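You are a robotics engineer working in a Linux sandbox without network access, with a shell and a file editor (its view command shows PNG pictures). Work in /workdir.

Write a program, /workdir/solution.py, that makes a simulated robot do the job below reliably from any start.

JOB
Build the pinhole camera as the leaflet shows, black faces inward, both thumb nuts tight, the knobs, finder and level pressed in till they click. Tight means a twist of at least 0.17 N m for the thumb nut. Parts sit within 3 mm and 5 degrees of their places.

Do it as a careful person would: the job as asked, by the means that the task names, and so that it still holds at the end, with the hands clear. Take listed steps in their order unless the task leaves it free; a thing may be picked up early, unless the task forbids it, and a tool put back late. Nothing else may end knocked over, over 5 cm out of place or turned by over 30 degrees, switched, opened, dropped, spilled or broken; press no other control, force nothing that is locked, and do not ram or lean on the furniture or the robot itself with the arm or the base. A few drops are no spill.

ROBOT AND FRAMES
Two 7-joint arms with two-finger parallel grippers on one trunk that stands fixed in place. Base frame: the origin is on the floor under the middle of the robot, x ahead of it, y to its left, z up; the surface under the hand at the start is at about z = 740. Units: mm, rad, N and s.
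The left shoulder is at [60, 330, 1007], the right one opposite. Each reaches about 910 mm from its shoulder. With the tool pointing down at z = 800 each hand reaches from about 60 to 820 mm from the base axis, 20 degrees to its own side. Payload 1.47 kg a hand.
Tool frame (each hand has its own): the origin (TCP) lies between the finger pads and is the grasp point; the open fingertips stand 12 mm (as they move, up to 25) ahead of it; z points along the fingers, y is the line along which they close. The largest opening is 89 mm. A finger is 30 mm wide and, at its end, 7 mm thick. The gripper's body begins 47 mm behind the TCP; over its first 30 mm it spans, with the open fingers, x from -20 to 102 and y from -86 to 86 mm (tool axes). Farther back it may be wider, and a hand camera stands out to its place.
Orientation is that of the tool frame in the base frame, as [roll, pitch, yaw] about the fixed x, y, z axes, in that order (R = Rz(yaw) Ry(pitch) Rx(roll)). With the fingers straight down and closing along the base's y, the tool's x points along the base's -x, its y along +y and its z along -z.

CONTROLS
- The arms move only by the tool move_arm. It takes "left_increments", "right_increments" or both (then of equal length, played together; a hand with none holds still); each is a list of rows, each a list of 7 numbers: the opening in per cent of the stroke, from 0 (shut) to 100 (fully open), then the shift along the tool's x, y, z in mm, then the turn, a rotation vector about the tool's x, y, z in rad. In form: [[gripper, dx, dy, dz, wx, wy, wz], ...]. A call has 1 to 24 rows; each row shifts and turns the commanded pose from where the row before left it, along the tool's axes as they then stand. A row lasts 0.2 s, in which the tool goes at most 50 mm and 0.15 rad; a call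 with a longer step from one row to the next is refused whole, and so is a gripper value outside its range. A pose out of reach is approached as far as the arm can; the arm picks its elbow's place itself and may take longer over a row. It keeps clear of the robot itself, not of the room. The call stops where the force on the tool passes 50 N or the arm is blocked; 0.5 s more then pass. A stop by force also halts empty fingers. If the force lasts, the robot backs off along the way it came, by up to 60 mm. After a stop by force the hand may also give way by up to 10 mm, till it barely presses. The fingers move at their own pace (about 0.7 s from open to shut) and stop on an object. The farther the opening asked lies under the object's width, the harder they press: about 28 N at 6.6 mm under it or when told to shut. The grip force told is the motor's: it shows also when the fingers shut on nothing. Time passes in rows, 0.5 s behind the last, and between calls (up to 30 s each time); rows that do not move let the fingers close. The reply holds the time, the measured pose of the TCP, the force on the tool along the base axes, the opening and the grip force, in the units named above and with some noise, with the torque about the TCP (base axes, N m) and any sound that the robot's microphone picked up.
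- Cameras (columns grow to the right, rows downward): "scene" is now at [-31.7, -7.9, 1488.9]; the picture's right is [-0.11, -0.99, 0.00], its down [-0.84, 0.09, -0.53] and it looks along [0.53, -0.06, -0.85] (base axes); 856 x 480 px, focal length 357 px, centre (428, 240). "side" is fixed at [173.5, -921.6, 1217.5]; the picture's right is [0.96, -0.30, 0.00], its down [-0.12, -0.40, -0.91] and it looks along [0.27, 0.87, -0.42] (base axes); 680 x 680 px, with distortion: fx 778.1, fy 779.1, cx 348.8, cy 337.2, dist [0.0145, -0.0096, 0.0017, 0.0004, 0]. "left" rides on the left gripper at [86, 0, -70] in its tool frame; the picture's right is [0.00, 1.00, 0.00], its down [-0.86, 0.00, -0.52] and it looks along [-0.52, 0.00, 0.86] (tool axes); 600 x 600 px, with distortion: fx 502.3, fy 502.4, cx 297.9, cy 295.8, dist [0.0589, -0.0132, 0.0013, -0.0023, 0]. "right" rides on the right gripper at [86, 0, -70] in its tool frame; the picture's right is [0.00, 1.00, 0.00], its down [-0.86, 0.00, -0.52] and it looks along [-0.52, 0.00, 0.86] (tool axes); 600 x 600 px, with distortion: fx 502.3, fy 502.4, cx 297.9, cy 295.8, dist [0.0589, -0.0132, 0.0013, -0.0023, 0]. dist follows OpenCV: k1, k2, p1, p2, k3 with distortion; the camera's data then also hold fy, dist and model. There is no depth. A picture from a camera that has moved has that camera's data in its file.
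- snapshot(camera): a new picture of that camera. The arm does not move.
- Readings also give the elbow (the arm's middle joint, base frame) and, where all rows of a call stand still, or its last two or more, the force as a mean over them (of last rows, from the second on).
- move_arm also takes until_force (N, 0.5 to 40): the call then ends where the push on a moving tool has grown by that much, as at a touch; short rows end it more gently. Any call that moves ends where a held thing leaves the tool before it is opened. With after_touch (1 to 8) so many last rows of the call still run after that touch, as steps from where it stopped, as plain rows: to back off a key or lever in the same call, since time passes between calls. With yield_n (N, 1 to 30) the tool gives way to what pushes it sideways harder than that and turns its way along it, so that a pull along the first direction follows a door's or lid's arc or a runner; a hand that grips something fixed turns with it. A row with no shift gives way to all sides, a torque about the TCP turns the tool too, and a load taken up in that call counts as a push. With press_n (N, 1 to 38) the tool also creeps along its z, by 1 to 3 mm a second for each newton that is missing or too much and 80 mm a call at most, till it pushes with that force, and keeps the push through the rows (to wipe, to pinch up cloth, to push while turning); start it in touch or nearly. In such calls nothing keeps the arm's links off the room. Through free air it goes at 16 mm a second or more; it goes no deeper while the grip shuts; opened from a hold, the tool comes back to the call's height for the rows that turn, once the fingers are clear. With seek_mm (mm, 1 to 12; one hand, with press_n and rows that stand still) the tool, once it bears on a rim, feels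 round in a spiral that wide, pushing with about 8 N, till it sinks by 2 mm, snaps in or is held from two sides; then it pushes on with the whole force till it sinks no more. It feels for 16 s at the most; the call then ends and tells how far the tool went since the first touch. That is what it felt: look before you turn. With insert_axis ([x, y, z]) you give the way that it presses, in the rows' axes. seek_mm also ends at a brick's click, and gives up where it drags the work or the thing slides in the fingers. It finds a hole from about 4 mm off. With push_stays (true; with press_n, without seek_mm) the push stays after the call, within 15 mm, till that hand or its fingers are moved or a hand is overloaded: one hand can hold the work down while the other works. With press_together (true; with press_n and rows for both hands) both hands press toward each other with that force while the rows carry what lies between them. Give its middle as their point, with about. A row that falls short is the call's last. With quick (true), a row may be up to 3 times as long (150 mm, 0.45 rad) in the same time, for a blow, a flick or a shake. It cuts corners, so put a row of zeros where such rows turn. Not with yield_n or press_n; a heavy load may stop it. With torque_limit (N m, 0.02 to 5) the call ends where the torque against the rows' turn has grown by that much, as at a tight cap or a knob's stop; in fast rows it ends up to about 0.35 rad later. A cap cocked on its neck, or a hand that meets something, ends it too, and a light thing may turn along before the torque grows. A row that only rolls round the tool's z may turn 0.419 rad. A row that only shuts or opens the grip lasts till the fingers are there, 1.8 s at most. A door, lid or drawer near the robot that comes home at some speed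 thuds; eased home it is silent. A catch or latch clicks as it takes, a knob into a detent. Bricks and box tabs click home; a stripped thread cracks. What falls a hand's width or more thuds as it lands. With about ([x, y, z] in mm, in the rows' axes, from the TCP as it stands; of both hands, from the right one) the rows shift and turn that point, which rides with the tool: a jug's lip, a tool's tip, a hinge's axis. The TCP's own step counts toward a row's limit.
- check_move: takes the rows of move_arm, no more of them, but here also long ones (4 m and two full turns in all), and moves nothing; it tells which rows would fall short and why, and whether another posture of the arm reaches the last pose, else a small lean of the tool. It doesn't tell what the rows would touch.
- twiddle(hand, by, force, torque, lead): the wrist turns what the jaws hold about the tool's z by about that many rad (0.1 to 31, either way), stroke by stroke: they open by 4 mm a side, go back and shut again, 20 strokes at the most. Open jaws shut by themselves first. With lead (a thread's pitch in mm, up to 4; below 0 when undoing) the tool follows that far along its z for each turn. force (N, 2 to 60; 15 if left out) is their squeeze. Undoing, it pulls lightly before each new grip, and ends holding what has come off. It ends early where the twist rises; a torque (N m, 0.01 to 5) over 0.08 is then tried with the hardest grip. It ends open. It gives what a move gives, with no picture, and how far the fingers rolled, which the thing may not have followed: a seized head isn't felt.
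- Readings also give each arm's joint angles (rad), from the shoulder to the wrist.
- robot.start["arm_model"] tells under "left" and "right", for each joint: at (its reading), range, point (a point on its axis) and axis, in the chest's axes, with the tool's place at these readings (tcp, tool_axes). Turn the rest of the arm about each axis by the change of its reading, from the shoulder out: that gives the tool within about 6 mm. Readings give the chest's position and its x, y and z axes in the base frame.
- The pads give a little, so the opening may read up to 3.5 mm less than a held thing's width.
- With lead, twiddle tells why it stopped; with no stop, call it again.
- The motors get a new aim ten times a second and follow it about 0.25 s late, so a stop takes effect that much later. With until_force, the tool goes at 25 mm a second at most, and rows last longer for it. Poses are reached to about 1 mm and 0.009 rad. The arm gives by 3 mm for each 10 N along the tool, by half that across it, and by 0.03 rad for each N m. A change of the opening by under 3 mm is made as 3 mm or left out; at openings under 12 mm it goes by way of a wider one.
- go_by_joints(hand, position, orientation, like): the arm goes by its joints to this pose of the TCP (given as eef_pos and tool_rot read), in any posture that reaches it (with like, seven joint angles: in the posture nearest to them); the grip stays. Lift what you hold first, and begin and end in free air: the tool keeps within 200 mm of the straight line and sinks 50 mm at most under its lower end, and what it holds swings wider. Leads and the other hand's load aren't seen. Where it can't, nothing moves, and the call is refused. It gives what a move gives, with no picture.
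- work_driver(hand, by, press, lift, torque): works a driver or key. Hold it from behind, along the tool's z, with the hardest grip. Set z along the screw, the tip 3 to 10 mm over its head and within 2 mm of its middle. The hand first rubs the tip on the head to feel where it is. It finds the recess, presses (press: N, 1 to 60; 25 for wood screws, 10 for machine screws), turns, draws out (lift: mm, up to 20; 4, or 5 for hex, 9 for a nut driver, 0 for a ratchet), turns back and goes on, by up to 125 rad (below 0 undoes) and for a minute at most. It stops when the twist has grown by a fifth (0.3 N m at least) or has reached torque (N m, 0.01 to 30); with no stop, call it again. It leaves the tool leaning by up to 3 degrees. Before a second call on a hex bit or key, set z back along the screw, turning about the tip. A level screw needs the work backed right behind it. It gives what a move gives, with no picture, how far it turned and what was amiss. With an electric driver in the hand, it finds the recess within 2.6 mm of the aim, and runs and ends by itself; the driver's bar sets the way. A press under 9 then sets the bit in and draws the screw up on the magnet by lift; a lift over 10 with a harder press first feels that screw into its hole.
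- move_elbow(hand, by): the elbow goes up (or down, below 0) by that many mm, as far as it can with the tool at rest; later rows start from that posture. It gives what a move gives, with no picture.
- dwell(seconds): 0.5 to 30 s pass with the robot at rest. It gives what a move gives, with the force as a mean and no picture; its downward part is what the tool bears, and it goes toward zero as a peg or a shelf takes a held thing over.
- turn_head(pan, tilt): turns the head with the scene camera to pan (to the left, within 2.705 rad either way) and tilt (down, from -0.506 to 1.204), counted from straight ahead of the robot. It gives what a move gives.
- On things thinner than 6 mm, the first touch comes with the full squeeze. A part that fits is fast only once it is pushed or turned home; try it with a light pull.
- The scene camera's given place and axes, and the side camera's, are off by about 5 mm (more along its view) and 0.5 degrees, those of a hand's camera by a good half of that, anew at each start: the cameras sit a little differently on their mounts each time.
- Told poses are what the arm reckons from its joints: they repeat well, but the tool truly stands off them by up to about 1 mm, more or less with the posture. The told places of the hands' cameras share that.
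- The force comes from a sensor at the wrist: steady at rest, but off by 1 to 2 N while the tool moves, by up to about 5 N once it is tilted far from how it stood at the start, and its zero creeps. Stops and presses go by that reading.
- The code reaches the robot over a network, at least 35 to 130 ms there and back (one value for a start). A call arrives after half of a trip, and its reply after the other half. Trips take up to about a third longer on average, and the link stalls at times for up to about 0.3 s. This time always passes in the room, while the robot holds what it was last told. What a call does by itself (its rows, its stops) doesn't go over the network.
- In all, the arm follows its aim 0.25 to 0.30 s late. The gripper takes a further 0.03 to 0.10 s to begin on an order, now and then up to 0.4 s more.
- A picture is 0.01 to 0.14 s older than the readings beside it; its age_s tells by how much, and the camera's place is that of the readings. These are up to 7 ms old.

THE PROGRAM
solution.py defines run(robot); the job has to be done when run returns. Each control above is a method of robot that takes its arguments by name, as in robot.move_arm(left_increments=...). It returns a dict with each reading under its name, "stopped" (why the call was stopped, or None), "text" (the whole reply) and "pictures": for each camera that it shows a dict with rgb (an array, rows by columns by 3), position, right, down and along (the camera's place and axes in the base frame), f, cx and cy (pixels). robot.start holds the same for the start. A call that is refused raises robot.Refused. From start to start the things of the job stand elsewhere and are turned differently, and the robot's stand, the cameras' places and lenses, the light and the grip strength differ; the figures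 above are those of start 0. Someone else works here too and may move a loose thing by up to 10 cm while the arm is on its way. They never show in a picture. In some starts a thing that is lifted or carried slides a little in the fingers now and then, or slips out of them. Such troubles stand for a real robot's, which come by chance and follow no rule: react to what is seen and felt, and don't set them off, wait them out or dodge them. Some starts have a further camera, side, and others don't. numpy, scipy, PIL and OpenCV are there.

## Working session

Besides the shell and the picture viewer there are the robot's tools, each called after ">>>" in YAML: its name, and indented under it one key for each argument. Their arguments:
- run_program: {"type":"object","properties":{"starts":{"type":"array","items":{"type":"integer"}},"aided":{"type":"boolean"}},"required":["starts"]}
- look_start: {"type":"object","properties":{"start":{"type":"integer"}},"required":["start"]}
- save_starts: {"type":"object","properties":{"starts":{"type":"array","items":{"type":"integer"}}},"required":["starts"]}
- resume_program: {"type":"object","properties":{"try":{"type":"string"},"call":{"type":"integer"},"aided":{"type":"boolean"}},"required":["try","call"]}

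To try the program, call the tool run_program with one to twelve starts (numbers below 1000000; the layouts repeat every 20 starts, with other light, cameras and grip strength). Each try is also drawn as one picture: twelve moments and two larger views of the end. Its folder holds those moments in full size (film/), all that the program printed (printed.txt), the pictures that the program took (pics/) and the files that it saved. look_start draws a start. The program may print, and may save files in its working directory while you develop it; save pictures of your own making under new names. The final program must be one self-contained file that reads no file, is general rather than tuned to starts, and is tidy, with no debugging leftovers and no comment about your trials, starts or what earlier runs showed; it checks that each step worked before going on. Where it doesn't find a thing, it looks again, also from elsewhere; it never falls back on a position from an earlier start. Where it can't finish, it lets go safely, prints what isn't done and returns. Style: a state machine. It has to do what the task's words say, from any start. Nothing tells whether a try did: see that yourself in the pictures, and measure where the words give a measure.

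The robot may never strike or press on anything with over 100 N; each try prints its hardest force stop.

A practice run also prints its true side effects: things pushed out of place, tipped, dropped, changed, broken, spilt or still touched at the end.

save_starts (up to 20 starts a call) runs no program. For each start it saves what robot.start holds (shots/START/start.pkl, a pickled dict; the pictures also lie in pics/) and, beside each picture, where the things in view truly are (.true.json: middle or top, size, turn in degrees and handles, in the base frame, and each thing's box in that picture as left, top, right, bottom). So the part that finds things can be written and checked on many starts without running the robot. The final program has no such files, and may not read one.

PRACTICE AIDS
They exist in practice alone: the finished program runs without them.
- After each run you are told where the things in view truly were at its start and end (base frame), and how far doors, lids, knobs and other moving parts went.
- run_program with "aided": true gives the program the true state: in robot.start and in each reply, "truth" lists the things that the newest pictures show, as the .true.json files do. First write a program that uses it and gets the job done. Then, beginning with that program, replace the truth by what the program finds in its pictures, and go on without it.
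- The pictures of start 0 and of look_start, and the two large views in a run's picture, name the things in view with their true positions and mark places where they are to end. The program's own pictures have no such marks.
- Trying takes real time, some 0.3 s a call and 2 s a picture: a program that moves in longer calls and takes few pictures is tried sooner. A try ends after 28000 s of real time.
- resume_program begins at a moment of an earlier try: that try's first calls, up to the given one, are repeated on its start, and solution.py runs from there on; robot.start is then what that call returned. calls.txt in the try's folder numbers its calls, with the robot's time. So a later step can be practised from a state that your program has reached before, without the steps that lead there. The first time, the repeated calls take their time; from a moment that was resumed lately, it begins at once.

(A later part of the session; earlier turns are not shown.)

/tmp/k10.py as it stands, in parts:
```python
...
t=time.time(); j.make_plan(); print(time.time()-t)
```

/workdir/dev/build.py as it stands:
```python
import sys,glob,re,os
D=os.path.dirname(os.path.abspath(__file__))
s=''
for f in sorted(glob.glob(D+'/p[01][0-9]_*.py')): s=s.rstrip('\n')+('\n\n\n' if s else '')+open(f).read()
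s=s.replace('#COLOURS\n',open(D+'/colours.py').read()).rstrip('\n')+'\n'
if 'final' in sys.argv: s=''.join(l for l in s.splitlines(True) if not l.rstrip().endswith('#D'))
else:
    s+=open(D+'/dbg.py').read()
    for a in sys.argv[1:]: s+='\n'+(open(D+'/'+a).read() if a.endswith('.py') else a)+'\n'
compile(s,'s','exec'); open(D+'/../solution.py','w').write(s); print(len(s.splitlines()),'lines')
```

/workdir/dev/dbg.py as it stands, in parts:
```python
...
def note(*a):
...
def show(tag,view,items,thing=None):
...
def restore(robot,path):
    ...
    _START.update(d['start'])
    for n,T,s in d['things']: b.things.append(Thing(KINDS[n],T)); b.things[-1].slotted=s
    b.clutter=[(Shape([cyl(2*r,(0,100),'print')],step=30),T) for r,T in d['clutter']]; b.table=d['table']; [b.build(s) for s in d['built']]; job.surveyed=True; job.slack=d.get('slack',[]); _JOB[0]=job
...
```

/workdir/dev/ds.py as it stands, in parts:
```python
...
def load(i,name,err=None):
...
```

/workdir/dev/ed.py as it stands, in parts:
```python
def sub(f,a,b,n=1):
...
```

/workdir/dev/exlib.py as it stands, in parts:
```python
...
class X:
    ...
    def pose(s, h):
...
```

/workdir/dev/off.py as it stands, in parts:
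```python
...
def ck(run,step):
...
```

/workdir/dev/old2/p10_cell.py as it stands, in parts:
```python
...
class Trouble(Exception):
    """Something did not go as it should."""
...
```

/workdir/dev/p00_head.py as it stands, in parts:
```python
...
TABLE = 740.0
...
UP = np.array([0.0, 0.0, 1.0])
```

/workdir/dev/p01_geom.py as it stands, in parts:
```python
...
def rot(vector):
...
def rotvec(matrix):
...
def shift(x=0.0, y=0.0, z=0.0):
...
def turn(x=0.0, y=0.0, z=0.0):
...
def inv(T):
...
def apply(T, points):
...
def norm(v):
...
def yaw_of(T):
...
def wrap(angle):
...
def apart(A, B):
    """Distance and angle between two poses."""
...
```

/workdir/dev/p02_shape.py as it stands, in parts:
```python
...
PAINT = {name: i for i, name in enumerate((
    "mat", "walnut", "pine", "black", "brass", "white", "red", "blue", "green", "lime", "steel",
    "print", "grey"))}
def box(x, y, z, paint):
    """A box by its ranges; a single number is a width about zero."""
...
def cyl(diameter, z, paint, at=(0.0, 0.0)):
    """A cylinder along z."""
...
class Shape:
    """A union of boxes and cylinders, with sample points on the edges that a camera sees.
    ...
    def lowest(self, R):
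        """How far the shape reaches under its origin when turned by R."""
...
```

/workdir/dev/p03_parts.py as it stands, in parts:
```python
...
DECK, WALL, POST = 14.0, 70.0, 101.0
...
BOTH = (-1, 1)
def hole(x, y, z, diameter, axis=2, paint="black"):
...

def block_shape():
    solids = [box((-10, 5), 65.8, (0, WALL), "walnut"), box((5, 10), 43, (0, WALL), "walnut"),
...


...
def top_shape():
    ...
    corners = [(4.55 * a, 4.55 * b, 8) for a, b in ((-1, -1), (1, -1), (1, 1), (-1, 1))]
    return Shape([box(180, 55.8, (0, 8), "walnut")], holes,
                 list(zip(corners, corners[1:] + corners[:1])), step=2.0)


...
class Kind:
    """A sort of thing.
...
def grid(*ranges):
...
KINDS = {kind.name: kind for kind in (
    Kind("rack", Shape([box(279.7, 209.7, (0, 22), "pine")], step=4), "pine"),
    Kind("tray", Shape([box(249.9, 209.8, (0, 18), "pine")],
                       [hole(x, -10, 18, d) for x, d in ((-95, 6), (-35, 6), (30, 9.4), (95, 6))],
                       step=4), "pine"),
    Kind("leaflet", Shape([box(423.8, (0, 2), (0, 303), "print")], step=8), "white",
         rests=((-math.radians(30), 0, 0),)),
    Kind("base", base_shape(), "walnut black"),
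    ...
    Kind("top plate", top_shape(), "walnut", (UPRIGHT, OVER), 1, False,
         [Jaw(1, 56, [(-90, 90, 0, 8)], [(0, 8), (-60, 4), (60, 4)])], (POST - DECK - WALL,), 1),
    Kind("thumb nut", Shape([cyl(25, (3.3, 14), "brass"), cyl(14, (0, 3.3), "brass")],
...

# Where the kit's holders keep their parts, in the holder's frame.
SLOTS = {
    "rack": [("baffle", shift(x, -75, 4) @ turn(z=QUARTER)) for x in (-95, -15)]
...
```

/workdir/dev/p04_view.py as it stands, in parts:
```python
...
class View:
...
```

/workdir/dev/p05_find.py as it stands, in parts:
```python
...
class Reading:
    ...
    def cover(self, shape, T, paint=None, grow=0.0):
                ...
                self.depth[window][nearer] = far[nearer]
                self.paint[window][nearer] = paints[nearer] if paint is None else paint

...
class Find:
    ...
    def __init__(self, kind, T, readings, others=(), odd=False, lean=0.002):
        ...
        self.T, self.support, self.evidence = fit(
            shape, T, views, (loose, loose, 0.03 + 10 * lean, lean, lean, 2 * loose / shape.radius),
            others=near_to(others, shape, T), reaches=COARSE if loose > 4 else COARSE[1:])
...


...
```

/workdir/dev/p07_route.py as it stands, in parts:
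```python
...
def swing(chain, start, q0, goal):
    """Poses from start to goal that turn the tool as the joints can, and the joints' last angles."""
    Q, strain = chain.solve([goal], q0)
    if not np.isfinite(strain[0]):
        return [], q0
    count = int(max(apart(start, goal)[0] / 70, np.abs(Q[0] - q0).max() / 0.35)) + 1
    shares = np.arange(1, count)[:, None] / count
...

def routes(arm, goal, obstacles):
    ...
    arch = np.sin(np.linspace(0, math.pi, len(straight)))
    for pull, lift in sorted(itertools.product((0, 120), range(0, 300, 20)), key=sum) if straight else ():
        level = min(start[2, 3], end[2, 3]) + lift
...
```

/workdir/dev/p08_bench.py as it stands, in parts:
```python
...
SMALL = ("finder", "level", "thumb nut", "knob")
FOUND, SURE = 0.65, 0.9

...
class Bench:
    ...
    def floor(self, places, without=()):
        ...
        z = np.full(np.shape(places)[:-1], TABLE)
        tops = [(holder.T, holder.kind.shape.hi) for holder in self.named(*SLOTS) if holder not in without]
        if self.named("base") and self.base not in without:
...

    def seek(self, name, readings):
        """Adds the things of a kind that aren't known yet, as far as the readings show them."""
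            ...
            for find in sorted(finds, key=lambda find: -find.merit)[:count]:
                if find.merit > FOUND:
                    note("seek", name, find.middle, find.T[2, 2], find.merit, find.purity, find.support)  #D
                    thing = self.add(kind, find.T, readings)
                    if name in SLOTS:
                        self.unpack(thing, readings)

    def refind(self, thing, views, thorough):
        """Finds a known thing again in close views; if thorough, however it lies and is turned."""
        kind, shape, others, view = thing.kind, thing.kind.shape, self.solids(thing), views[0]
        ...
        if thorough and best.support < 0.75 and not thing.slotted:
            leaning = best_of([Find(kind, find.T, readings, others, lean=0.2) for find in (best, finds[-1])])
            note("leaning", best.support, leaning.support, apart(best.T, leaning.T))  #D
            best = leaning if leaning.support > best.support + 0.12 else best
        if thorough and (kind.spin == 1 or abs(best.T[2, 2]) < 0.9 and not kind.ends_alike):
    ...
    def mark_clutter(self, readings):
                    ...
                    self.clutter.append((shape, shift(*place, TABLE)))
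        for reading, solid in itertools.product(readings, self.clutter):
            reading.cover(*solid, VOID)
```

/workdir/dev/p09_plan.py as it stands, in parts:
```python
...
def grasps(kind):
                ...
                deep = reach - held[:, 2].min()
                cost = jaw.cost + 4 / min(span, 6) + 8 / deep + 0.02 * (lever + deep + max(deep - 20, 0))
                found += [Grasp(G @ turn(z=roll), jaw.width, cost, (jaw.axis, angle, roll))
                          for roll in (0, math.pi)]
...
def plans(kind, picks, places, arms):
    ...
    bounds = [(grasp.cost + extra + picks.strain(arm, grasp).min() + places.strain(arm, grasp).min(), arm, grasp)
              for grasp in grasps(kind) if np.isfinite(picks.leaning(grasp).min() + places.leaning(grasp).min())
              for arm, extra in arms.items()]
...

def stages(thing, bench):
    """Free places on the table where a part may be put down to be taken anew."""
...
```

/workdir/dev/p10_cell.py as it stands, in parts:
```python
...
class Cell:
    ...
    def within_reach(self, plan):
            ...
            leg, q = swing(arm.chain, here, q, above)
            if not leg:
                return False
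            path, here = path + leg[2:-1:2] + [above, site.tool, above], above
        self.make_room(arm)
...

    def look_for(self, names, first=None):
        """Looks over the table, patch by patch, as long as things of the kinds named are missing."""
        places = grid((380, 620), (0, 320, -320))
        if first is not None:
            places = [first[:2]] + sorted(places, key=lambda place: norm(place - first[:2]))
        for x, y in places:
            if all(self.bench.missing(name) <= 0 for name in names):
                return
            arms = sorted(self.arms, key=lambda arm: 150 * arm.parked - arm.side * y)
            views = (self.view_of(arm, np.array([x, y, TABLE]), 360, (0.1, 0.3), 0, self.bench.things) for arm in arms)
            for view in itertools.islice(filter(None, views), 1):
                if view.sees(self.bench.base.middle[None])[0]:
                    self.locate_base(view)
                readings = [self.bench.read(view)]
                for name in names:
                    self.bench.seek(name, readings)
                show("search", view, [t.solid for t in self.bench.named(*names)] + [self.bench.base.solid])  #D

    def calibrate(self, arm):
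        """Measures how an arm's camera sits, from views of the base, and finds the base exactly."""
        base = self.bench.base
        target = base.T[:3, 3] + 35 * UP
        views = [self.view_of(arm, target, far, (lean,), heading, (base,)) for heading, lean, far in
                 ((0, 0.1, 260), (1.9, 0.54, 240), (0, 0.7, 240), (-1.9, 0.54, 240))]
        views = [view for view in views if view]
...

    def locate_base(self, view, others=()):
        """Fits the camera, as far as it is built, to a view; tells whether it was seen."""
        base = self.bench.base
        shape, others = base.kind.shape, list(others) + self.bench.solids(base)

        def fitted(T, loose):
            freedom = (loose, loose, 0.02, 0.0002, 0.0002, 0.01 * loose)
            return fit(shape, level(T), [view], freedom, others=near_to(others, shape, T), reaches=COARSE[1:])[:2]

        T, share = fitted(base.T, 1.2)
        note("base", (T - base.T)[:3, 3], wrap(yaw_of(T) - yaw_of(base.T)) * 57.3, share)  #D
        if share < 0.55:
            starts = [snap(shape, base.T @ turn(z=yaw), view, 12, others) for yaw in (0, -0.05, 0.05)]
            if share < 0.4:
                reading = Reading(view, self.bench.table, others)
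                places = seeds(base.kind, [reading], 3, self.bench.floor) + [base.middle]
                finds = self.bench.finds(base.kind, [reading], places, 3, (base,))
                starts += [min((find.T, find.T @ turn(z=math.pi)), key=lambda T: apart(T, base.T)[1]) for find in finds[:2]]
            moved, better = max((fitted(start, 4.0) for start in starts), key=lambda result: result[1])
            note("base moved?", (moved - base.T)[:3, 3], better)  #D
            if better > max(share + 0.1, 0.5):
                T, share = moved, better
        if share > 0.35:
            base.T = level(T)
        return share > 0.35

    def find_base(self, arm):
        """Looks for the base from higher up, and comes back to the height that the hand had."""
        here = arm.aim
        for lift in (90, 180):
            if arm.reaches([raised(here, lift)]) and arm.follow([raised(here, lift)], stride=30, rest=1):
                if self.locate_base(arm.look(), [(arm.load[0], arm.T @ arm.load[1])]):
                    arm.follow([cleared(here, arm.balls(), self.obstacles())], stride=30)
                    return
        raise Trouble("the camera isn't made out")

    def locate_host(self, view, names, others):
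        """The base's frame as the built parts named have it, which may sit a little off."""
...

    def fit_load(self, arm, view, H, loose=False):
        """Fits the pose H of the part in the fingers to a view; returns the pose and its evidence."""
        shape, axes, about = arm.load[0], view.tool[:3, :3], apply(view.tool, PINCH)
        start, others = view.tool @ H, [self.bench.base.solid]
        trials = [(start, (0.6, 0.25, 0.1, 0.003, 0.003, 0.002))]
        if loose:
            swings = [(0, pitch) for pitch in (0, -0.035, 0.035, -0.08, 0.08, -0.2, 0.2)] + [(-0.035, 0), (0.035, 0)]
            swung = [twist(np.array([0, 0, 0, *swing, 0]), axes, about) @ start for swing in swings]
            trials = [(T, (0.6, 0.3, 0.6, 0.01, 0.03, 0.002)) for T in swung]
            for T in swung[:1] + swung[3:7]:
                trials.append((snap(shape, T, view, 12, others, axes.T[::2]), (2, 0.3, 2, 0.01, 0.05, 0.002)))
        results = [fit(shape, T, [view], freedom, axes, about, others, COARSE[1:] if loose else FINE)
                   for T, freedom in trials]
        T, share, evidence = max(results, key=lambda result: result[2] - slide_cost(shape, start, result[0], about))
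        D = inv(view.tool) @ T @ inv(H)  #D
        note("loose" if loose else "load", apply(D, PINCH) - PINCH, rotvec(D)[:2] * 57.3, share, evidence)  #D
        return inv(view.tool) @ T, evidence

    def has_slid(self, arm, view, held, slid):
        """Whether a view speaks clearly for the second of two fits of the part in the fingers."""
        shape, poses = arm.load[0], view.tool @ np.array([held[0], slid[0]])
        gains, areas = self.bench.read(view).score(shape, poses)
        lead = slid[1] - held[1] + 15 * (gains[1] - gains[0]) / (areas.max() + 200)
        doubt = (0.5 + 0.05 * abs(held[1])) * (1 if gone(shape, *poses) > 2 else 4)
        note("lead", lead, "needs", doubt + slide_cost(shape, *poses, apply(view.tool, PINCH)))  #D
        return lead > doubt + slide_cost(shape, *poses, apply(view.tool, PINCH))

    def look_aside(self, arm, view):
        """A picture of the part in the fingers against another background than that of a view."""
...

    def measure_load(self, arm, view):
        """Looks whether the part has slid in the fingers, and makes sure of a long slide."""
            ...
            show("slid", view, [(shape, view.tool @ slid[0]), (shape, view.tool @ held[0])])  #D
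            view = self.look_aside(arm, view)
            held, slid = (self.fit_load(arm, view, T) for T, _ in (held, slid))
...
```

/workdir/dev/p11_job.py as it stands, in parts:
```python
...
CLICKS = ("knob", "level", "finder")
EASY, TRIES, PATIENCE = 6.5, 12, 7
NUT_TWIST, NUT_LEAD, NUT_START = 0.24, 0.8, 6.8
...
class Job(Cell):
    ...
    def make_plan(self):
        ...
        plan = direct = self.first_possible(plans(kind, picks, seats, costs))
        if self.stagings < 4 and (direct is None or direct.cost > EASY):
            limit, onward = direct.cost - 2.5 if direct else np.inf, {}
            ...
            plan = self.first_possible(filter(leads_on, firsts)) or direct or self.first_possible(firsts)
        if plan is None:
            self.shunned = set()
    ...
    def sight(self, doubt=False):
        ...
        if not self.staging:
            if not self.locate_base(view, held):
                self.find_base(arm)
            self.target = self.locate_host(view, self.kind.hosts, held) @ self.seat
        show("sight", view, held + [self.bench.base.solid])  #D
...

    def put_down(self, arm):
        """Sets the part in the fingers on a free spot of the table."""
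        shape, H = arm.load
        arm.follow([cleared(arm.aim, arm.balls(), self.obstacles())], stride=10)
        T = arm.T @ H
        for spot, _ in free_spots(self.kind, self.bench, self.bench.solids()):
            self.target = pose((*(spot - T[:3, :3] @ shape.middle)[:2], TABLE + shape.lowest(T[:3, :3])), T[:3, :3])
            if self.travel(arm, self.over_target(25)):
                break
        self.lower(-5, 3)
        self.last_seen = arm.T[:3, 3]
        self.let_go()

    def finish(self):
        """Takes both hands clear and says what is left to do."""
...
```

View /workdir/v/a.png

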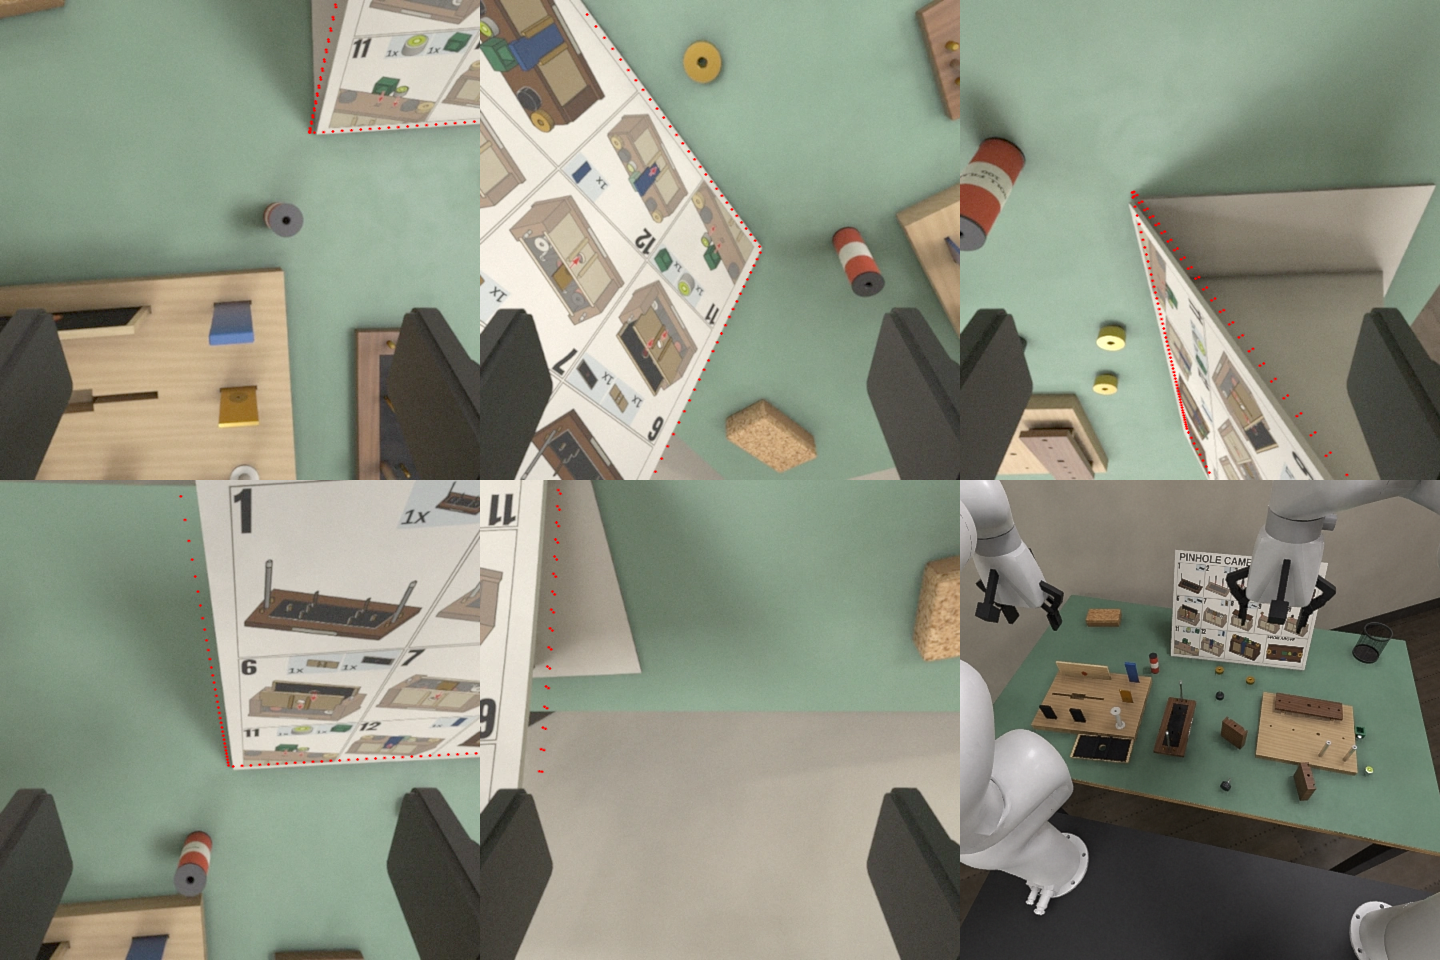

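```bash
cd /workdir/dev; export OMP_NUM_THREADS=1; cat /tmp/k10.py | head -30; cat > /tmp/s5.py <<'E'
import sys; sys.path.insert(0,'/workdir/dev')
from off import *
def gv(p):
    d,items=pickle.load(open(p,'rb')); return d,items
for run,step,pic in (('024_start46',7,'v034_approach'),('024_start49',7,'v037_approach')):
    j=ck(run,step); j.within_reach=lambda p:True
    d,it=gv(f'/workdir/runs/{run}/{pic}.pkl')
    th=min(j.bench.named('end block'),key=lambda t:norm(t.T[:3,3]-it[0][1][:3,3])); th.T=it[0][1]; j.thing=th
    j.make_plan(); p=j.plan; arm=p.arm
    print(p.pick.tool[:3,3],d['tool'][:3,3],apart(p.pick.tool@shift(z=-45),d['tool']))
    q=arm.chain.solve([p.pick.tool],arm.q)[0][0]; arm.q=q; arm.aim=arm.T=p.pick.tool; arm.load=(j.kind.shape,inv(p.grasp.G)); arm.gap=66; arm.grip=0
    j.bench.things.remove(th); ob=j.obstacles()
    arm.aim=arm.T=cleared(arm.aim,arm.balls(),ob); arm.q=arm.chain.solve([arm.aim],q)[0][0]
    goal=cleared(j.over_target(0),arm.balls(),ob)
    print('q',arm.q,'goal',goal[:3,3],arm.chain.solve([goal],arm.q),arm.chain.limits.T)
    print(len(swing(arm.chain,arm.aim,arm.q,goal)[0]),len(list(routes(arm,goal,ob))))
E
python /tmp/s5.py; grep -n "^248\|^247\|^246" ../runs/024_start46/calls.txt | cut -c1-300
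```

```text
import sys; sys.path.insert(0,'/workdir/dev')
from off import *
import glob
def gv(run,n):
    d,items=pickle.load(open(glob.glob(f'/workdir/runs/{run}/v{n:03d}_*')[0],'rb')); d.pop('_tones',0)
    v=View.__new__(View); v.__dict__.update(d); v.rgb=cv2.imdecode(d['rgb'],1)[...,::-1].copy(); v.blinds=[(finger_shape(round(d['gap'])),v.tool)]
    return v,items
j=ck('023_start5',18); b=j.bench; arm=j.arms[0]
v,it=gv('023_start5',33); H=inv(v.tool)@it[1][1]
for n in range(33,44):
    v,it=gv('023_start5',n); arm.load=(KINDS['shutter'].shape,H); print(n,end=' ')
    j.fit_load(arm,v,H,True)
th=b.named('shutter')[0]; th.T=gv('023_start5',46)[1][0][1]; th.slotted=False; j.thing=th
j.within_reach=lambda p:True
t=time.time(); j.make_plan(); print(time.time()-t)
plan end block  right 1.74 tip [0.0 0.0 51.5] tilts 0.38 0.00 gap 82 early 0.00
[584.07  34.19 811.07] [584.   34.3 856.4] (0.49833734179646366, 0.007851843459673795)
q [ 0.1   0.77  0.77  1.33 -0.53  1.25 -0.29] goal [285.86 -44.   934.92] (array([[-0.14, -0.56,  0.94,  2.44,  0.5 ,  1.11,  2.23]]), array([0.])) [[-3.05 -2.02 -3.05 -0.05 -3.05 -1.66 -3.05]
 [ 3.05  2.06  3.05  3.16  3.05  3.11  3.05]]
9 28
plan end block STAGE right 7.67 tip [1.4 0.0 56.6] tilts 44.76 45.00 gap 82 early 0.00
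[ 658.61 -240.88  810.54] [ 637.8 -257.7  846.7] (6.517172517715644, 0.003859197746122615)
q [ 0.91  0.25 -0.88  2.07  1.32  0.58  1.55] goal [406.18 -29.29 900.31] (array([[ 1.25,  0.8 , -0.67,  1.31,  0.13,  1.9 , -0.49]]), array([0.])) [[-3.05 -2.02 -3.05 -0.05 -3.05 -1.66 -3.05]
 [ 3.05  2.06  3.05  3.16  3.05  3.11  3.05]]
7 10
246:246 329.5 s move_arm
247:247 331.2 s move_arm
248:248 333.2 s move_arm
```

```bash
cd /workdir/dev; export OMP_NUM_THREADS=1; cat > /tmp/s6.py <<'E'
import sys; sys.path.insert(0,'/workdir/dev')
from pv import *
ims=[]
def rect(run,n,name,z,half=(140,110),S=2.2):
    d=pickle.load(open(f'/workdir/runs/{run}/ck11.pkl','rb')); T=[T for k,T,s in d['things'] if k==name][0]
    v,items,nm=getv(run,n)
    xs=np.arange(-half[0],half[0],1/S); ys=np.arange(half[1],-half[1],-1/S); X,Y=np.meshgrid(xs,ys)
    P=apply(T,np.dstack([X,Y,np.full(X.shape,z)]).reshape(-1,3)); im=cv2.remap(v.rgb,v.project(P).reshape(X.shape+(2,)).astype(np.float32),None,cv2.INTER_CUBIC)
    for x in range(-120,121,20): cv2.putText(im,str(x),(int((x+half[0])*S)-8,10),0,.3,(255,0,0)); cv2.line(im,(int((x+half[0])*S),12),(int((x+half[0])*S),18),(255,0,0))
    for y in range(-100,101,20): cv2.putText(im,str(y),(0,int((half[1]-y)*S)+3),0,.3,(255,0,0)); cv2.line(im,(24,int((half[1]-y)*S)),(30,int((half[1]-y)*S)),(255,0,0))
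    print(apply(inv(T),v.eye)); ims.append(im)
rect('024_start50',60,'tray',28); rect('024_start50',61,'tray',28); rect('024_start40',62,'tray',28); rect('024_start50',61,'tray',18)
mont(ims,2,'/workdir/v/a.png')
E
python /tmp/s6.py
```

```text
[-166.25   18.6   359.1 ]
[-160.67   88.16  283.69]
[-195.87  119.98  358.16]
[-160.67   88.16  283.69]
```

View /workdir/v/a.png

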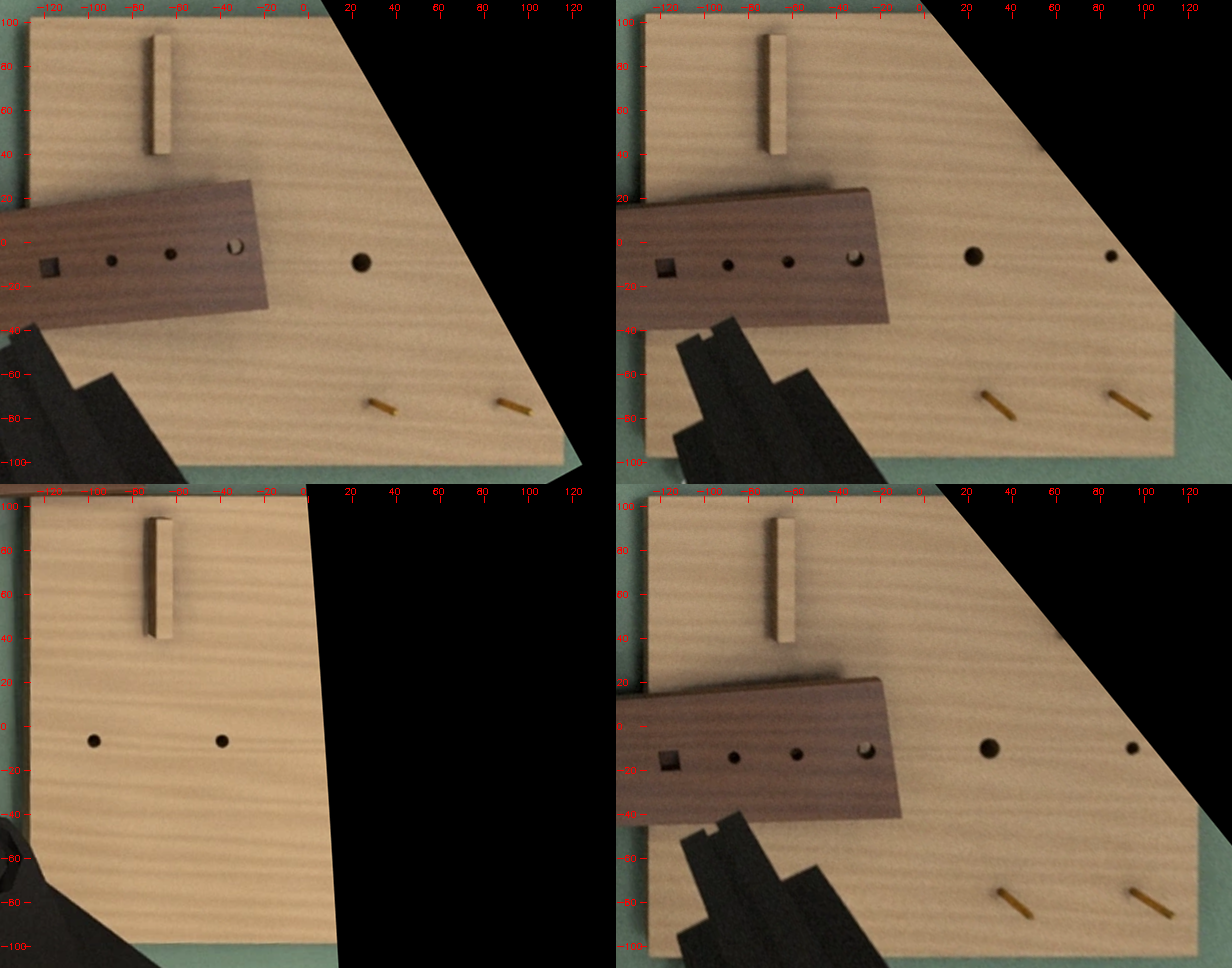

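```bash
cd /workdir/dev; cat ed.py; cat > /tmp/e1.py <<'E'
import sys; sys.path.insert(0,'/workdir/dev')
from ed import sub
# models
sub('p03_parts.py','''    Kind("rack", Shape([box(279.7, 209.7, (0, 22), "pine")], step=4), "pine"),
    Kind("tray", Shape([box(249.9, 209.8, (0, 18), "pine")],
                       [hole(x, -10, 18, d) for x, d in ((-95, 6), (-35, 6), (30, 9.4), (95, 6))],
                       step=4), "pine"),
    Kind("leaflet", Shape([box(423.8, (0, 2), (0, 303), "print")], step=8), "white",
         rests=((-math.radians(30), 0, 0),)),''','''    Kind("rack", Shape([box(279.7, 209.7, (0, 22), "pine"), cyl(3, (22, 40), "brass", (95, -75))], step=4), "pine"),
    Kind("tray", tray_shape(), "pine"),
    Kind("leaflet", Shape([box(423.8, (0, 2), (0, 303), "print"), box(420, (2, 2.1), (2, 301), "black")], step=8),
         "white", rests=((-math.radians(30), 0, 0),)),''')
sub('p03_parts.py','''def block_shape():''','''def tray_shape():
    solids = [box(249.9, 209.8, (0, 18), "pine")] + [box((k * 62, k * 70), (40, 95), (18, 28), "pine") for k in BOTH]
    solids += [cyl(2.6, (18, 36), "brass", (x, -75)) for x in (35, 95)]
    return Shape(solids, [hole(x, -10, 18, d) for x, d in ((-95, 6), (-35, 6), (30, 9.4), (95, 6))], step=4)


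def block_shape():''')
sub('p03_parts.py','''[(0, 8), (-60, 4), (60, 4)])], (POST - DECK - WALL,), 1),''','''grid((0, -25, 25, -50, 50), (8, 5)))], (POST - DECK - WALL,), 8),''')
sub('p08_bench.py','''(holder.T, holder.kind.shape.hi) for''','''(holder.T, holder.kind.shape.boxes[0, 1]) for''')
sub('p05_find.py','''                self.paint[window][nearer] = paints[nearer] if paint is None else paint''',
'''                paints = np.where(paints == PAINT["print"], VOID, paints)
                self.paint[window][nearer] = paints[nearer] if paint is None else paint''')
sub('p08_bench.py','''                    if name in SLOTS:
                        self.unpack(thing, readings)
''','''                    if name in SLOTS:
                        self.unpack(thing, readings)
                    elif name == "leaflet":
                        self.add(PROP, level(thing.T), readings)
''')
sub('p03_parts.py','''# Where the kit's holders''','''PROP = Kind("prop", Shape([box(440, (0, 240), (0, 3), "print"), box(440, (100, 240), (3, 160), "print")], step=50), "")

# Where the kit's holders''')
sub('p08_bench.py','''        for reading, solid in itertools.product(readings, self.clutter):
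            reading.cover(*solid, VOID)''','''        for reading, solid in itertools.product(readings, self.clutter):
            reading.cover(*solid)''')
sub('dbg.py','''b.things.append(Thing(KINDS[n],T))''','''b.things.append(Thing(KINDS.get(n,PROP),T))''')
# grasps: deep enough to outlast a slide
sub('p09_plan.py','''8 / deep + 0.02 * (lever + deep + max(deep - 20, 0))''','''8 / deep + 0.02 * (lever + deep + max(deep - 20, 0))
                cost += 0.25 * np.clip(11 - deep, 0, 5)''')
# routes
sub('p07_route.py','''    Q, strain = chain.solve([goal], q0)
    if not np.isfinite(strain[0]):
        return [], q0
''','''    Q, strain = chain.solve([goal], q0)
    if not np.isfinite(strain[0]):
        Q = chain.solve([goal], chain.at)[0]
''')
sub('p07_route.py''',''', key=sum) if straight else ():''',''', key=sum):''')
sub('p10_cell.py','''            if not leg:
                return False
''','')
E
python /tmp/e1.py; grep -n "leaflet" p*.py
```

```text
def sub(f,a,b,n=1):
    s=open(f).read(); assert s.count(a)>=1,(f,a); open(f,'w').write(s.replace(a,b) if n==0 else s.replace(a,b,n))
p00_head.py:5:state machine walks through the leaflet's steps. Units: mm, rad, N; poses are 4 x 4 matrices.
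p03_parts.py:132:    Kind("leaflet", Shape([box(423.8, (0, 2), (0, 303), "print"), box(420, (2, 2.1), (2, 301), "black")], step=8),
p03_parts.py:199:# The leaflet's steps in their order: each part with its seat in the base's frame.
p08_bench.py:125:                    elif name == "leaflet":
p08_bench.py:179:            self.seek(name, readings if name == "leaflet" else close)
p11_job.py:21:    step is the leaflet's step at hand, thing the part for it and plan the way to take it. target
p11_job.py:67:        self.bench.survey([view for _, view in self.overview], self.head, ("leaflet", "tray", "rack", "base"))
p11_job.py:79:        self.bench.survey([view for _, view in self.overview], self.head, ("leaflet", "tray", "rack") + LOOSE)
p11_job.py:85:        """Takes up the leaflet's next step, with the nearest part for it."""
```

```bash
cd /workdir/dev; cat > /tmp/e2.py <<'E'
import sys; sys.path.insert(0,'/workdir/dev')
from ed import sub
s=open('p10_cell.py').read()
a=s.index('    def locate_base(self'); b=s.index('    def locate_host(')
s=s[:a]+'''    def locate_base(self, view, others=()):
        """Fits the camera, as far as it is built, to a view; tells whether it was seen."""
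        base = self.bench.base
        shape, others = base.kind.shape, list(others) + self.bench.solids(base)

        def fitted(T, loose):
            freedom = (loose, loose, 0.02, 0.0002, 0.0002, 0.01 * loose)
            return fit(shape, level(T), [view], freedom, others=near_to(others, shape, T), reaches=COARSE[1:])

        T, share, evidence = fitted(base.T, 1.2)
        note("base", (T - base.T)[:3, 3], wrap(yaw_of(T) - yaw_of(base.T)) * 57.3, share, evidence)  #D
        if share < 0.55:
            starts = [snap(shape, base.T @ turn(z=yaw), view, 12, others) for yaw in (0, -0.05, 0.05)]
            if evidence < 35:
                reading = Reading(view, self.bench.table, others)
                places = seeds(base.kind, [reading], 3, self.bench.floor) + [base.middle]
                finds = self.bench.finds(base.kind, [reading], places, 3, (base,))
                starts += [min((find.T, find.T @ turn(z=math.pi)), key=lambda T: apart(T, base.T)[1])
                           for find in finds[:2]]
            moved = max((fitted(start, 4.0) for start in starts), key=lambda result: result[2])
            note("base moved?", (moved[0] - base.T)[:3, 3], moved[1:])  #D
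            if moved[2] > max(1.25 * evidence + 8, 30):
                T, share, evidence = moved
        if evidence > 18:
            base.T = level(T)
        return evidence > 18

    def find_base(self, arm):
        """Looks for the base past the part in the fingers: from either side, then from higher up."""
        for lift, side in ((0, 0), (0, 1), (90, 0), (180, 1)):
            view = self.look_aside(arm, side, lift)
            if self.locate_base(view, [(arm.load[0], view.tool @ arm.load[1])]):
                show("aside", view, [self.bench.base.solid])  #D
                return view
        raise Trouble("the camera isn't made out")

'''+s[b:]
a=s.index('    def look_aside(self'); b=s.index('    def measure_load(')
s=s[:a]+'''    def look_aside(self, arm, side=0, lift=0):
        """A picture from a little before or behind the camera; the hand then comes back."""
        here, obstacles = arm.aim, Obstacles(self.bench.solids())
        up = cleared(raised(here, lift), arm.balls(), self.obstacles())
        asides = sorted((pose(60 * k * self.bench.base.T[:3, 1]) @ up for k in BOTH),
                        key=lambda T: T[:3, 3] @ -(here @ arm.mount)[:3, 2], reverse=bool(side))
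        aside = next((T for T in asides if is_free(between(up, T, 6), arm.balls(), obstacles, 10.0)
                      and arm.reaches([up, T])), raised(up, 30))
        arm.follow([up, aside], stride=20, rest=1)
        view = arm.look()
        arm.follow([up, here], stride=20, rest=1)
        return view

'''+s[b:]
s=s.replace('view = self.look_aside(arm, view)','view = self.look_aside(arm)')
a=s.index('    def fit_load(self'); b=s.index('    def has_slid(')
s=s[:a]+'''    def fit_load(self, arm, view, H, loose=False):
        """Fits the pose H of the part in the fingers to a view; returns the pose and its evidence.
        A part can roll only in a shallow grip, and a slight rise is the view's error of depth."""
        shape, axes, about = arm.load[0], view.tool[:3, :3], apply(view.tool, PINCH)
        start, others = view.tool @ H, [self.bench.base.solid]
        trials = [(start, (0.6, 0.25, 0.1, 0.003, 0.003, 0.002))]
        if loose:
            shallow = tip_at(arm.gap) - apply(H, shape.points)[:, 2].min() < 14
            roll = 0.01 if shallow else 0.002
            swings = [(0, pitch) for pitch in (0, -0.035, 0.035, -0.08, 0.08, -0.2, 0.2)]
            swings += [(-0.035, 0), (0.035, 0)] * int(shallow)
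            swung = [twist(np.array([0, 0, 0, *swing, 0]), axes, about) @ start for swing in swings]
            trials = [(T, (0.6, 0.3, 0.6, roll, 0.03, 0.002)) for T in swung]
            for T in swung[:1] + swung[3:7]:
                trials.append((snap(shape, T, view, 12, others, axes.T[::2]), (2, 0.3, 2, roll, 0.05, 0.002)))
        results = [fit(shape, T, [view], freedom, axes, about, others, COARSE[1:] if loose else FINE)
                   for T, freedom in trials]
        T, share, evidence = max(results, key=lambda result: result[2] - slide_cost(shape, start, result[0], about))
        rise, sight = (apply(T @ inv(start), about) - about)[2], about - view.eye
        if loose and 0 < rise < 2.5:
            T = pose(sight * rise / max(-sight[2], 60)) @ T
        D = inv(view.tool) @ T @ inv(H)  #D
        note("loose" if loose else "load", apply(D, PINCH) - PINCH, rotvec(D)[:2] * 57.3, share, evidence)  #D
        return inv(view.tool) @ T, evidence

'''+s[b:]
a=s.index('    def look_for(self'); b=s.index('    def calibrate(')
s=s[:a]+'''    def look_for(self, names, first=None):
        """Looks over the table, patch by patch, as long as things of the kinds named are missing.
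        A doubtful find counts only when no patch has shown a better one."""
        places, views = grid((380, 620), (0, 320, -320)), []
        if first is not None:
            places = [first[:2]] + sorted(places, key=lambda place: norm(place - first[:2]))
        for x, y in places:
            if all(self.bench.missing(name) <= 0 for name in names):
                return
            arms = sorted(self.arms, key=lambda arm: 150 * arm.parked - arm.side * y)
            looks = (self.view_of(arm, np.array([x, y, TABLE]), 360, (0.1, 0.3), 0, self.bench.things) for arm in arms)
            for view in itertools.islice(filter(None, looks), 1):
                if view.sees(self.bench.base.middle[None])[0]:
                    self.locate_base(view)
                views.append(view)
                readings = [self.bench.read(view)]
                for name in names:
                    self.bench.seek(name, readings, CLEAR)
                show("search", view, [t.solid for t in self.bench.named(*names)] + [self.bench.base.solid])  #D
        readings = [self.bench.read(view) for view in views]
        for name in names:
            self.bench.seek(name, readings)

'''+s[b:]
open('p10_cell.py','w').write(s)
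sub('p08_bench.py','FOUND, SURE = 0.65, 0.9','FOUND, SURE, CLEAR = 0.65, 0.9, 1.15')
sub('p08_bench.py','def seek(self, name, readings):','def seek(self, name, readings, least=FOUND):')
sub('p08_bench.py','''                if find.merit > FOUND:
                    note("seek"''','''                if find.merit > least:
                    note("seek"''')
sub('p11_job.py','''            if not self.locate_base(view, held):
                self.find_base(arm)
            self.target''','''            if not self.locate_base(view, held) and doubt:
                self.find_base(arm)
            self.target''')
E
python /tmp/e2.py; grep -h "^seek" ../runs/024_start*/log.txt | awk '{n=$2; if($3!~/\[/) n=n" "$3; m=$(NF-2); a[n]=a[n]" "m} END{for(k in a) print k":"a[k]}' | while read l; do echo "$l" | awk -F: '{n=split($2,v," "); asort(v); printf "%s n=%d: %s %s %s %s %s .. %s\n",$1,n,v[1],v[2],v[3],v[4],v[5],v[int(n/2)+1]}' 2>/dev/null || echo $l | cut -c1-200; done
```

```text
window panel n=9: 0.92 0.95 1.27 1.70 1.73 .. 1.73
front panel n=11: 1.29 1.40 1.44 1.45 1.47 .. 1.47
end block n=26: 1.25 1.34 1.36 1.38 1.41 .. 1.55
base n=12: 1.35 1.37 1.38 1.38 1.40 .. 1.46
level n=12: 0.65 0.73 0.73 0.79 0.84 .. 0.90
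top plate n=30: 1.37 1.40 1.53 1.80 1.81 .. 1.92
roller n=5: 0.83 0.84 0.95 1.28 1.47 .. 0.95
leaflet n=24: 1.01 1.11 1.18 1.21 1.29 .. 1.44
thumb nut n=24: 1.07 1.11 1.17 1.19 1.29 .. 1.42
baffle n=1: 1.69     .. 1.69
knob n=24: 1.16 1.19 1.19 1.24 1.27 .. 1.45
film roll n=12: 1.26 1.31 1.38 1.38 1.42 .. 1.49
rack n=24: 1.34 1.35 1.38 1.39 1.45 .. 1.58
finder n=12: 0.75 0.76 0.78 0.79 0.80 .. 0.86
tray n=24: 1.17 1.19 1.21 1.22 1.31 .. 1.42
```

```bash
cd /workdir/dev; cat > /tmp/e3.py <<'E'
import sys; sys.path.insert(0,'/workdir/dev')
from ed import sub
sub('p03_parts.py','''    return Shape([box(180, 55.8, (0, 8), "walnut")], holes,''','''    return Shape([box(180, 55.8, (0, 8), "walnut"), box(139, 43, (-0.05, 0), "black")], holes,''')
s=open('p09_plan.py').read()
a=s.index('def stages(')
s=s[:a]+'''def rest_of(kind, T):
    """The way of lying that is nearest to a pose."""
    ups = np.array(alike(kind, T))[:, 2, :3]
    return max(kind.rests, key=lambda rest: (ups @ rest[2]).max())


def stages(kind, rests, bench, solids):
    """Free places on the table where a part may be put down to be taken anew."""
    obstacles, poses, costs = Obstacles(solids), [], []
    for (spot, cost), rest, yaw in grid(free_spots(kind, bench, solids), rests, np.arange(12) * math.pi / 6):
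        spins = (0, math.pi) if kind.spin != 1 and abs(rest[2, 2]) < 0.5 else (0,)
        for R in (rot(yaw * UP) @ rest @ rot(spin * UP) for spin in spins):
            T = pose((*(spot - R @ kind.shape.middle)[:2], TABLE + kind.shape.lowest(R)), R)
            points = apply(T, kind.shape.points[::3])
            if obstacles.room(points, np.zeros(len(points))) > 12:
                poses.append(T)
                costs.append(cost)
    fall = 5.0 if kind.name in ("level", "thumb nut") else 1.0
    return Sites(np.reshape(poses, (-1, 4, 4)), solids, fall, np.array(costs))


def standing_up(kind, picks, stands, seats, arms, limit):
    """Plans to one of stands, from where the way on to the seat costs less than limit."""
    onward = {}
    for plan in itertools.islice(plans(kind, picks, stands, arms), 30):
        key = plan.place.part.tobytes()
        if key not in onward and len(onward) < 6:
            again = Sites(alike(kind, plan.place.part), picks.obstacles.solids)
            onward[key] = next(plans(kind, again, seats, arms), None)
        if onward.get(key) and onward[key].cost < limit:
            yield plan


def shifting(kind, picks, stops, goals, arms):
    """Plans that leave a part lying as it does, but where it is best taken on to one of goals."""
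    solids = picks.obstacles.solids
    again = Sites(stops.poses, solids, costs=stops.costs)
    for goal in goals:
        onward = itertools.islice(plans(kind, again, goal, arms), 30)
        for part in list({plan.pick.part.tobytes(): plan.pick.part for plan in onward}.values())[:4]:
            yield from itertools.islice(plans(kind, picks, Sites([part], solids, stops.fall), arms), 6)

'''
s=s.replace("if np.isfinite(picks.leaning(grasp).min() + places.leaning(grasp).min())","if np.isfinite(picks.leaning(grasp).min(initial=np.inf)\n                                                       + places.leaning(grasp).min(initial=np.inf))")
open('p09_plan.py','w').write(s)
s=open('p11_job.py').read()
a=s.index('        if self.stagings < 4'); b=s.index('        if plan is None:')
s=s[:a]+'''        if self.stagings < 5 and (direct is None or direct.cost > EASY):
            stands, limit = stages(kind, kind.stands, bench, solids), direct.cost - 2.5 if direct else np.inf
            plan = self.first_possible(standing_up(kind, picks, stands, seats, costs, limit)) or direct
            if plan is None:
                stops = stages(kind, [rest_of(kind, self.thing.T)], bench, solids)
                plan = self.first_possible(shifting(kind, picks, stops, (seats, stands), costs))
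'''+s[b:]
a=s.index('    def put_down('); b=s.index('    def finish(')
s=s[:a]+'''    def put_down(self, arm):
        """Sets the part in the fingers on a free spot of the table, or else where it was taken."""
        kind, plan = self.kind, self.plan
        arm.follow([cleared(arm.aim, arm.balls(), self.obstacles())], stride=10)
        stops = stages(kind, kind.stands + [rest_of(kind, plan.pick.part)], self.bench, self.bench.solids())
        for plan.place in filter(None, (stops.best(arm, plan.grasp)[1], plan.pick)):
            self.target = plan.place.part
            if self.travel(arm, self.over_target(25)):
                break
        self.lower(-5, 3)
        self.last_seen = arm.T[:3, 3]
        self.let_go()

'''+s[b:]
s=s.replace('EASY, TRIES, PATIENCE = 6.5, 12, 7','EASY, TRIES, PATIENCE = 6.5, 12, 9')
open('p11_job.py','w').write(s)
sub('p08_bench.py','''            leaning = best_of([Find(kind, find.T, readings, others, lean=0.2) for find in (best, finds[-1])])
''','''            sight = (view.eye - best.middle) / (view.eye - best.middle)[2]
            starts = [finds[-1].T] + [pose(lift * sight) @ best.T for lift in (0, 9, 18)]
            leaning = best_of([Find(kind, T, readings, others, lean=0.2) for T in starts])
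''')
sub('p08_bench.py','''            best = leaning if leaning.support > best.support + 0.12 else best''','''            sunk = leaning.T[2, 3] - shape.lowest(leaning.T[:3, :3]) < TABLE - 2.5
            best = leaning if leaning.support > best.support + 0.12 and not sunk else best''')
sub('p05_find.py','0.03 + 10 * lean','0.01 + 20 * lean')
E
python /tmp/e3.py; python build.py; cat > /tmp/s7.py <<'E'
import sys; sys.path.insert(0,'/workdir/dev')
from off import *
import glob
def gv(run,n):
    d,items=pickle.load(open(glob.glob(f'/workdir/runs/{run}/v{n:03d}_*')[0],'rb')); d.pop('_tones',0)
    v=View.__new__(View); v.__dict__.update(d); v.rgb=cv2.imdecode(d['rgb'],1)[...,::-1].copy(); v.blinds=[(finger_shape(round(d['gap'])),v.tool)]
    return v,items
def case(run,step,ns,T0=None,plan=True):
    print('=====',run,step); j=ck(run,step); j.within_reach=lambda p:True; b=j.bench
    vs=[gv(run,n) for n in ns]; T=vs[0][1][0][1]
    th=min(b.named(j.kind.name),key=lambda t:norm(t.T[:3,3]-T[:3,3])); th.T=T if T0 is None else T0(T); th.slotted=False; j.thing=th
    for k in range(len(vs)):
        f=b.refind(th,[v for v,_ in vs[:k+1]],True); f=b.doubt; print('found',f.middle,f.T[2,:3],f.merit,f.support)
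    th.T=f.T; t=time.time()
    try: j.make_plan(); print('place',j.plan.place.part[:3,3],j.plan.place.part[2,:3])
    except Trouble as e: print('TROUBLE',e)
    print('t',time.time()-t); return j
if __name__=='__main__':
    case('024_start41',11,(66,67)); case('024_start40',11,(63,64)); case('024_start50',11,(61,)); case('024_start44',3,(25,))
    for r in ('024_start48','024_start49'):
        n=int(sorted(glob.glob(f'/workdir/runs/{r}/v*inspect*'))[-1].split('/v')[-1][:3]); case(r,8,(n,))
E
OMP_NUM_THREADS=1 python /tmp/s7.py
```

```text
2602 lines
===== 024_start41 11
leaning 0.63 0.81 (10.47 0.12)
told apart (9.55 -3.99)
found [ 521.92 -174.59  772.48] [-0.    0.01  1.  ] 1.6907095263730851 0.8069941059189956
leaning 0.39 0.71 (10.20 0.11)
told apart (19.01 -6.15)
found [ 521.86 -174.76  772.25] [-0.  0.  1.] 1.5976820253099944 0.7109732671455354
plan top plate  left 3.52 tip [0.0 0.0 -4.0] tilts 0.11 0.00 gap 72 early 8.00
place [463.36  72.9  824.  ] [0. 0. 1.]
t 1.2124083042144775
===== 024_start40 11
found [ 564.37 -253.2   752.44] [-0.   -0.33  0.95] 1.9026844142079944 0.9506067087791686
found [ 564.5  -253.19  752.45] [-0.   -0.33  0.95] 1.8664041195223926 0.9202040664001873
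TROUBLE no way to take the top plate
t 4.427125692367554
===== 024_start50 11
found [ 542.15 -131.58  763.97] [ 0.21 -0.02  0.98] 1.7444352735828517 0.8427508501703156
plan top plate  left 3.78 tip [24.0 0.0 1.1] tilts 3.05 15.00 gap 72 early 6.00
place [461.96  34.75 824.  ] [0. 0. 1.]
t 1.1817317008972168
===== 024_start44 3
leaning 0.69 0.76 (2.03 0.04)
told apart (0.00 0.00)
found [485.16 262.5  765.97] [-1.   -0.01  0.  ] 1.6540455991980845 0.6907524173491383
TROUBLE no way to take the baffle
t 1.4742131233215332
===== 024_start48 8
told apart (2.72 0.17)
found [643.66 417.67 748.97] [ 0.  1. -0.] 1.614618434269011 0.8038036461358197
plan front panel STAGE left 5.21 tip [0.0 6.3 46.3] tilts 14.97 15.00 gap 53.80 early 0.00
place [522.58 129.82 749.  ] [0. 1. 0.]
t 1.1206262111663818
===== 024_start49 8
told apart (0.21 -1.33)
found [626.31 216.29 749.01] [-0.    1.    0.01] 1.5795222982054113 0.7520523394365144
plan front panel STAGE left 6.19 tip [0.0 6.3 46.3] tilts 15.31 15.00 gap 53.80 early 0.00
place [410.18 -77.43 749.  ] [0. 1. 0.]
t 0.8454208374023438
```

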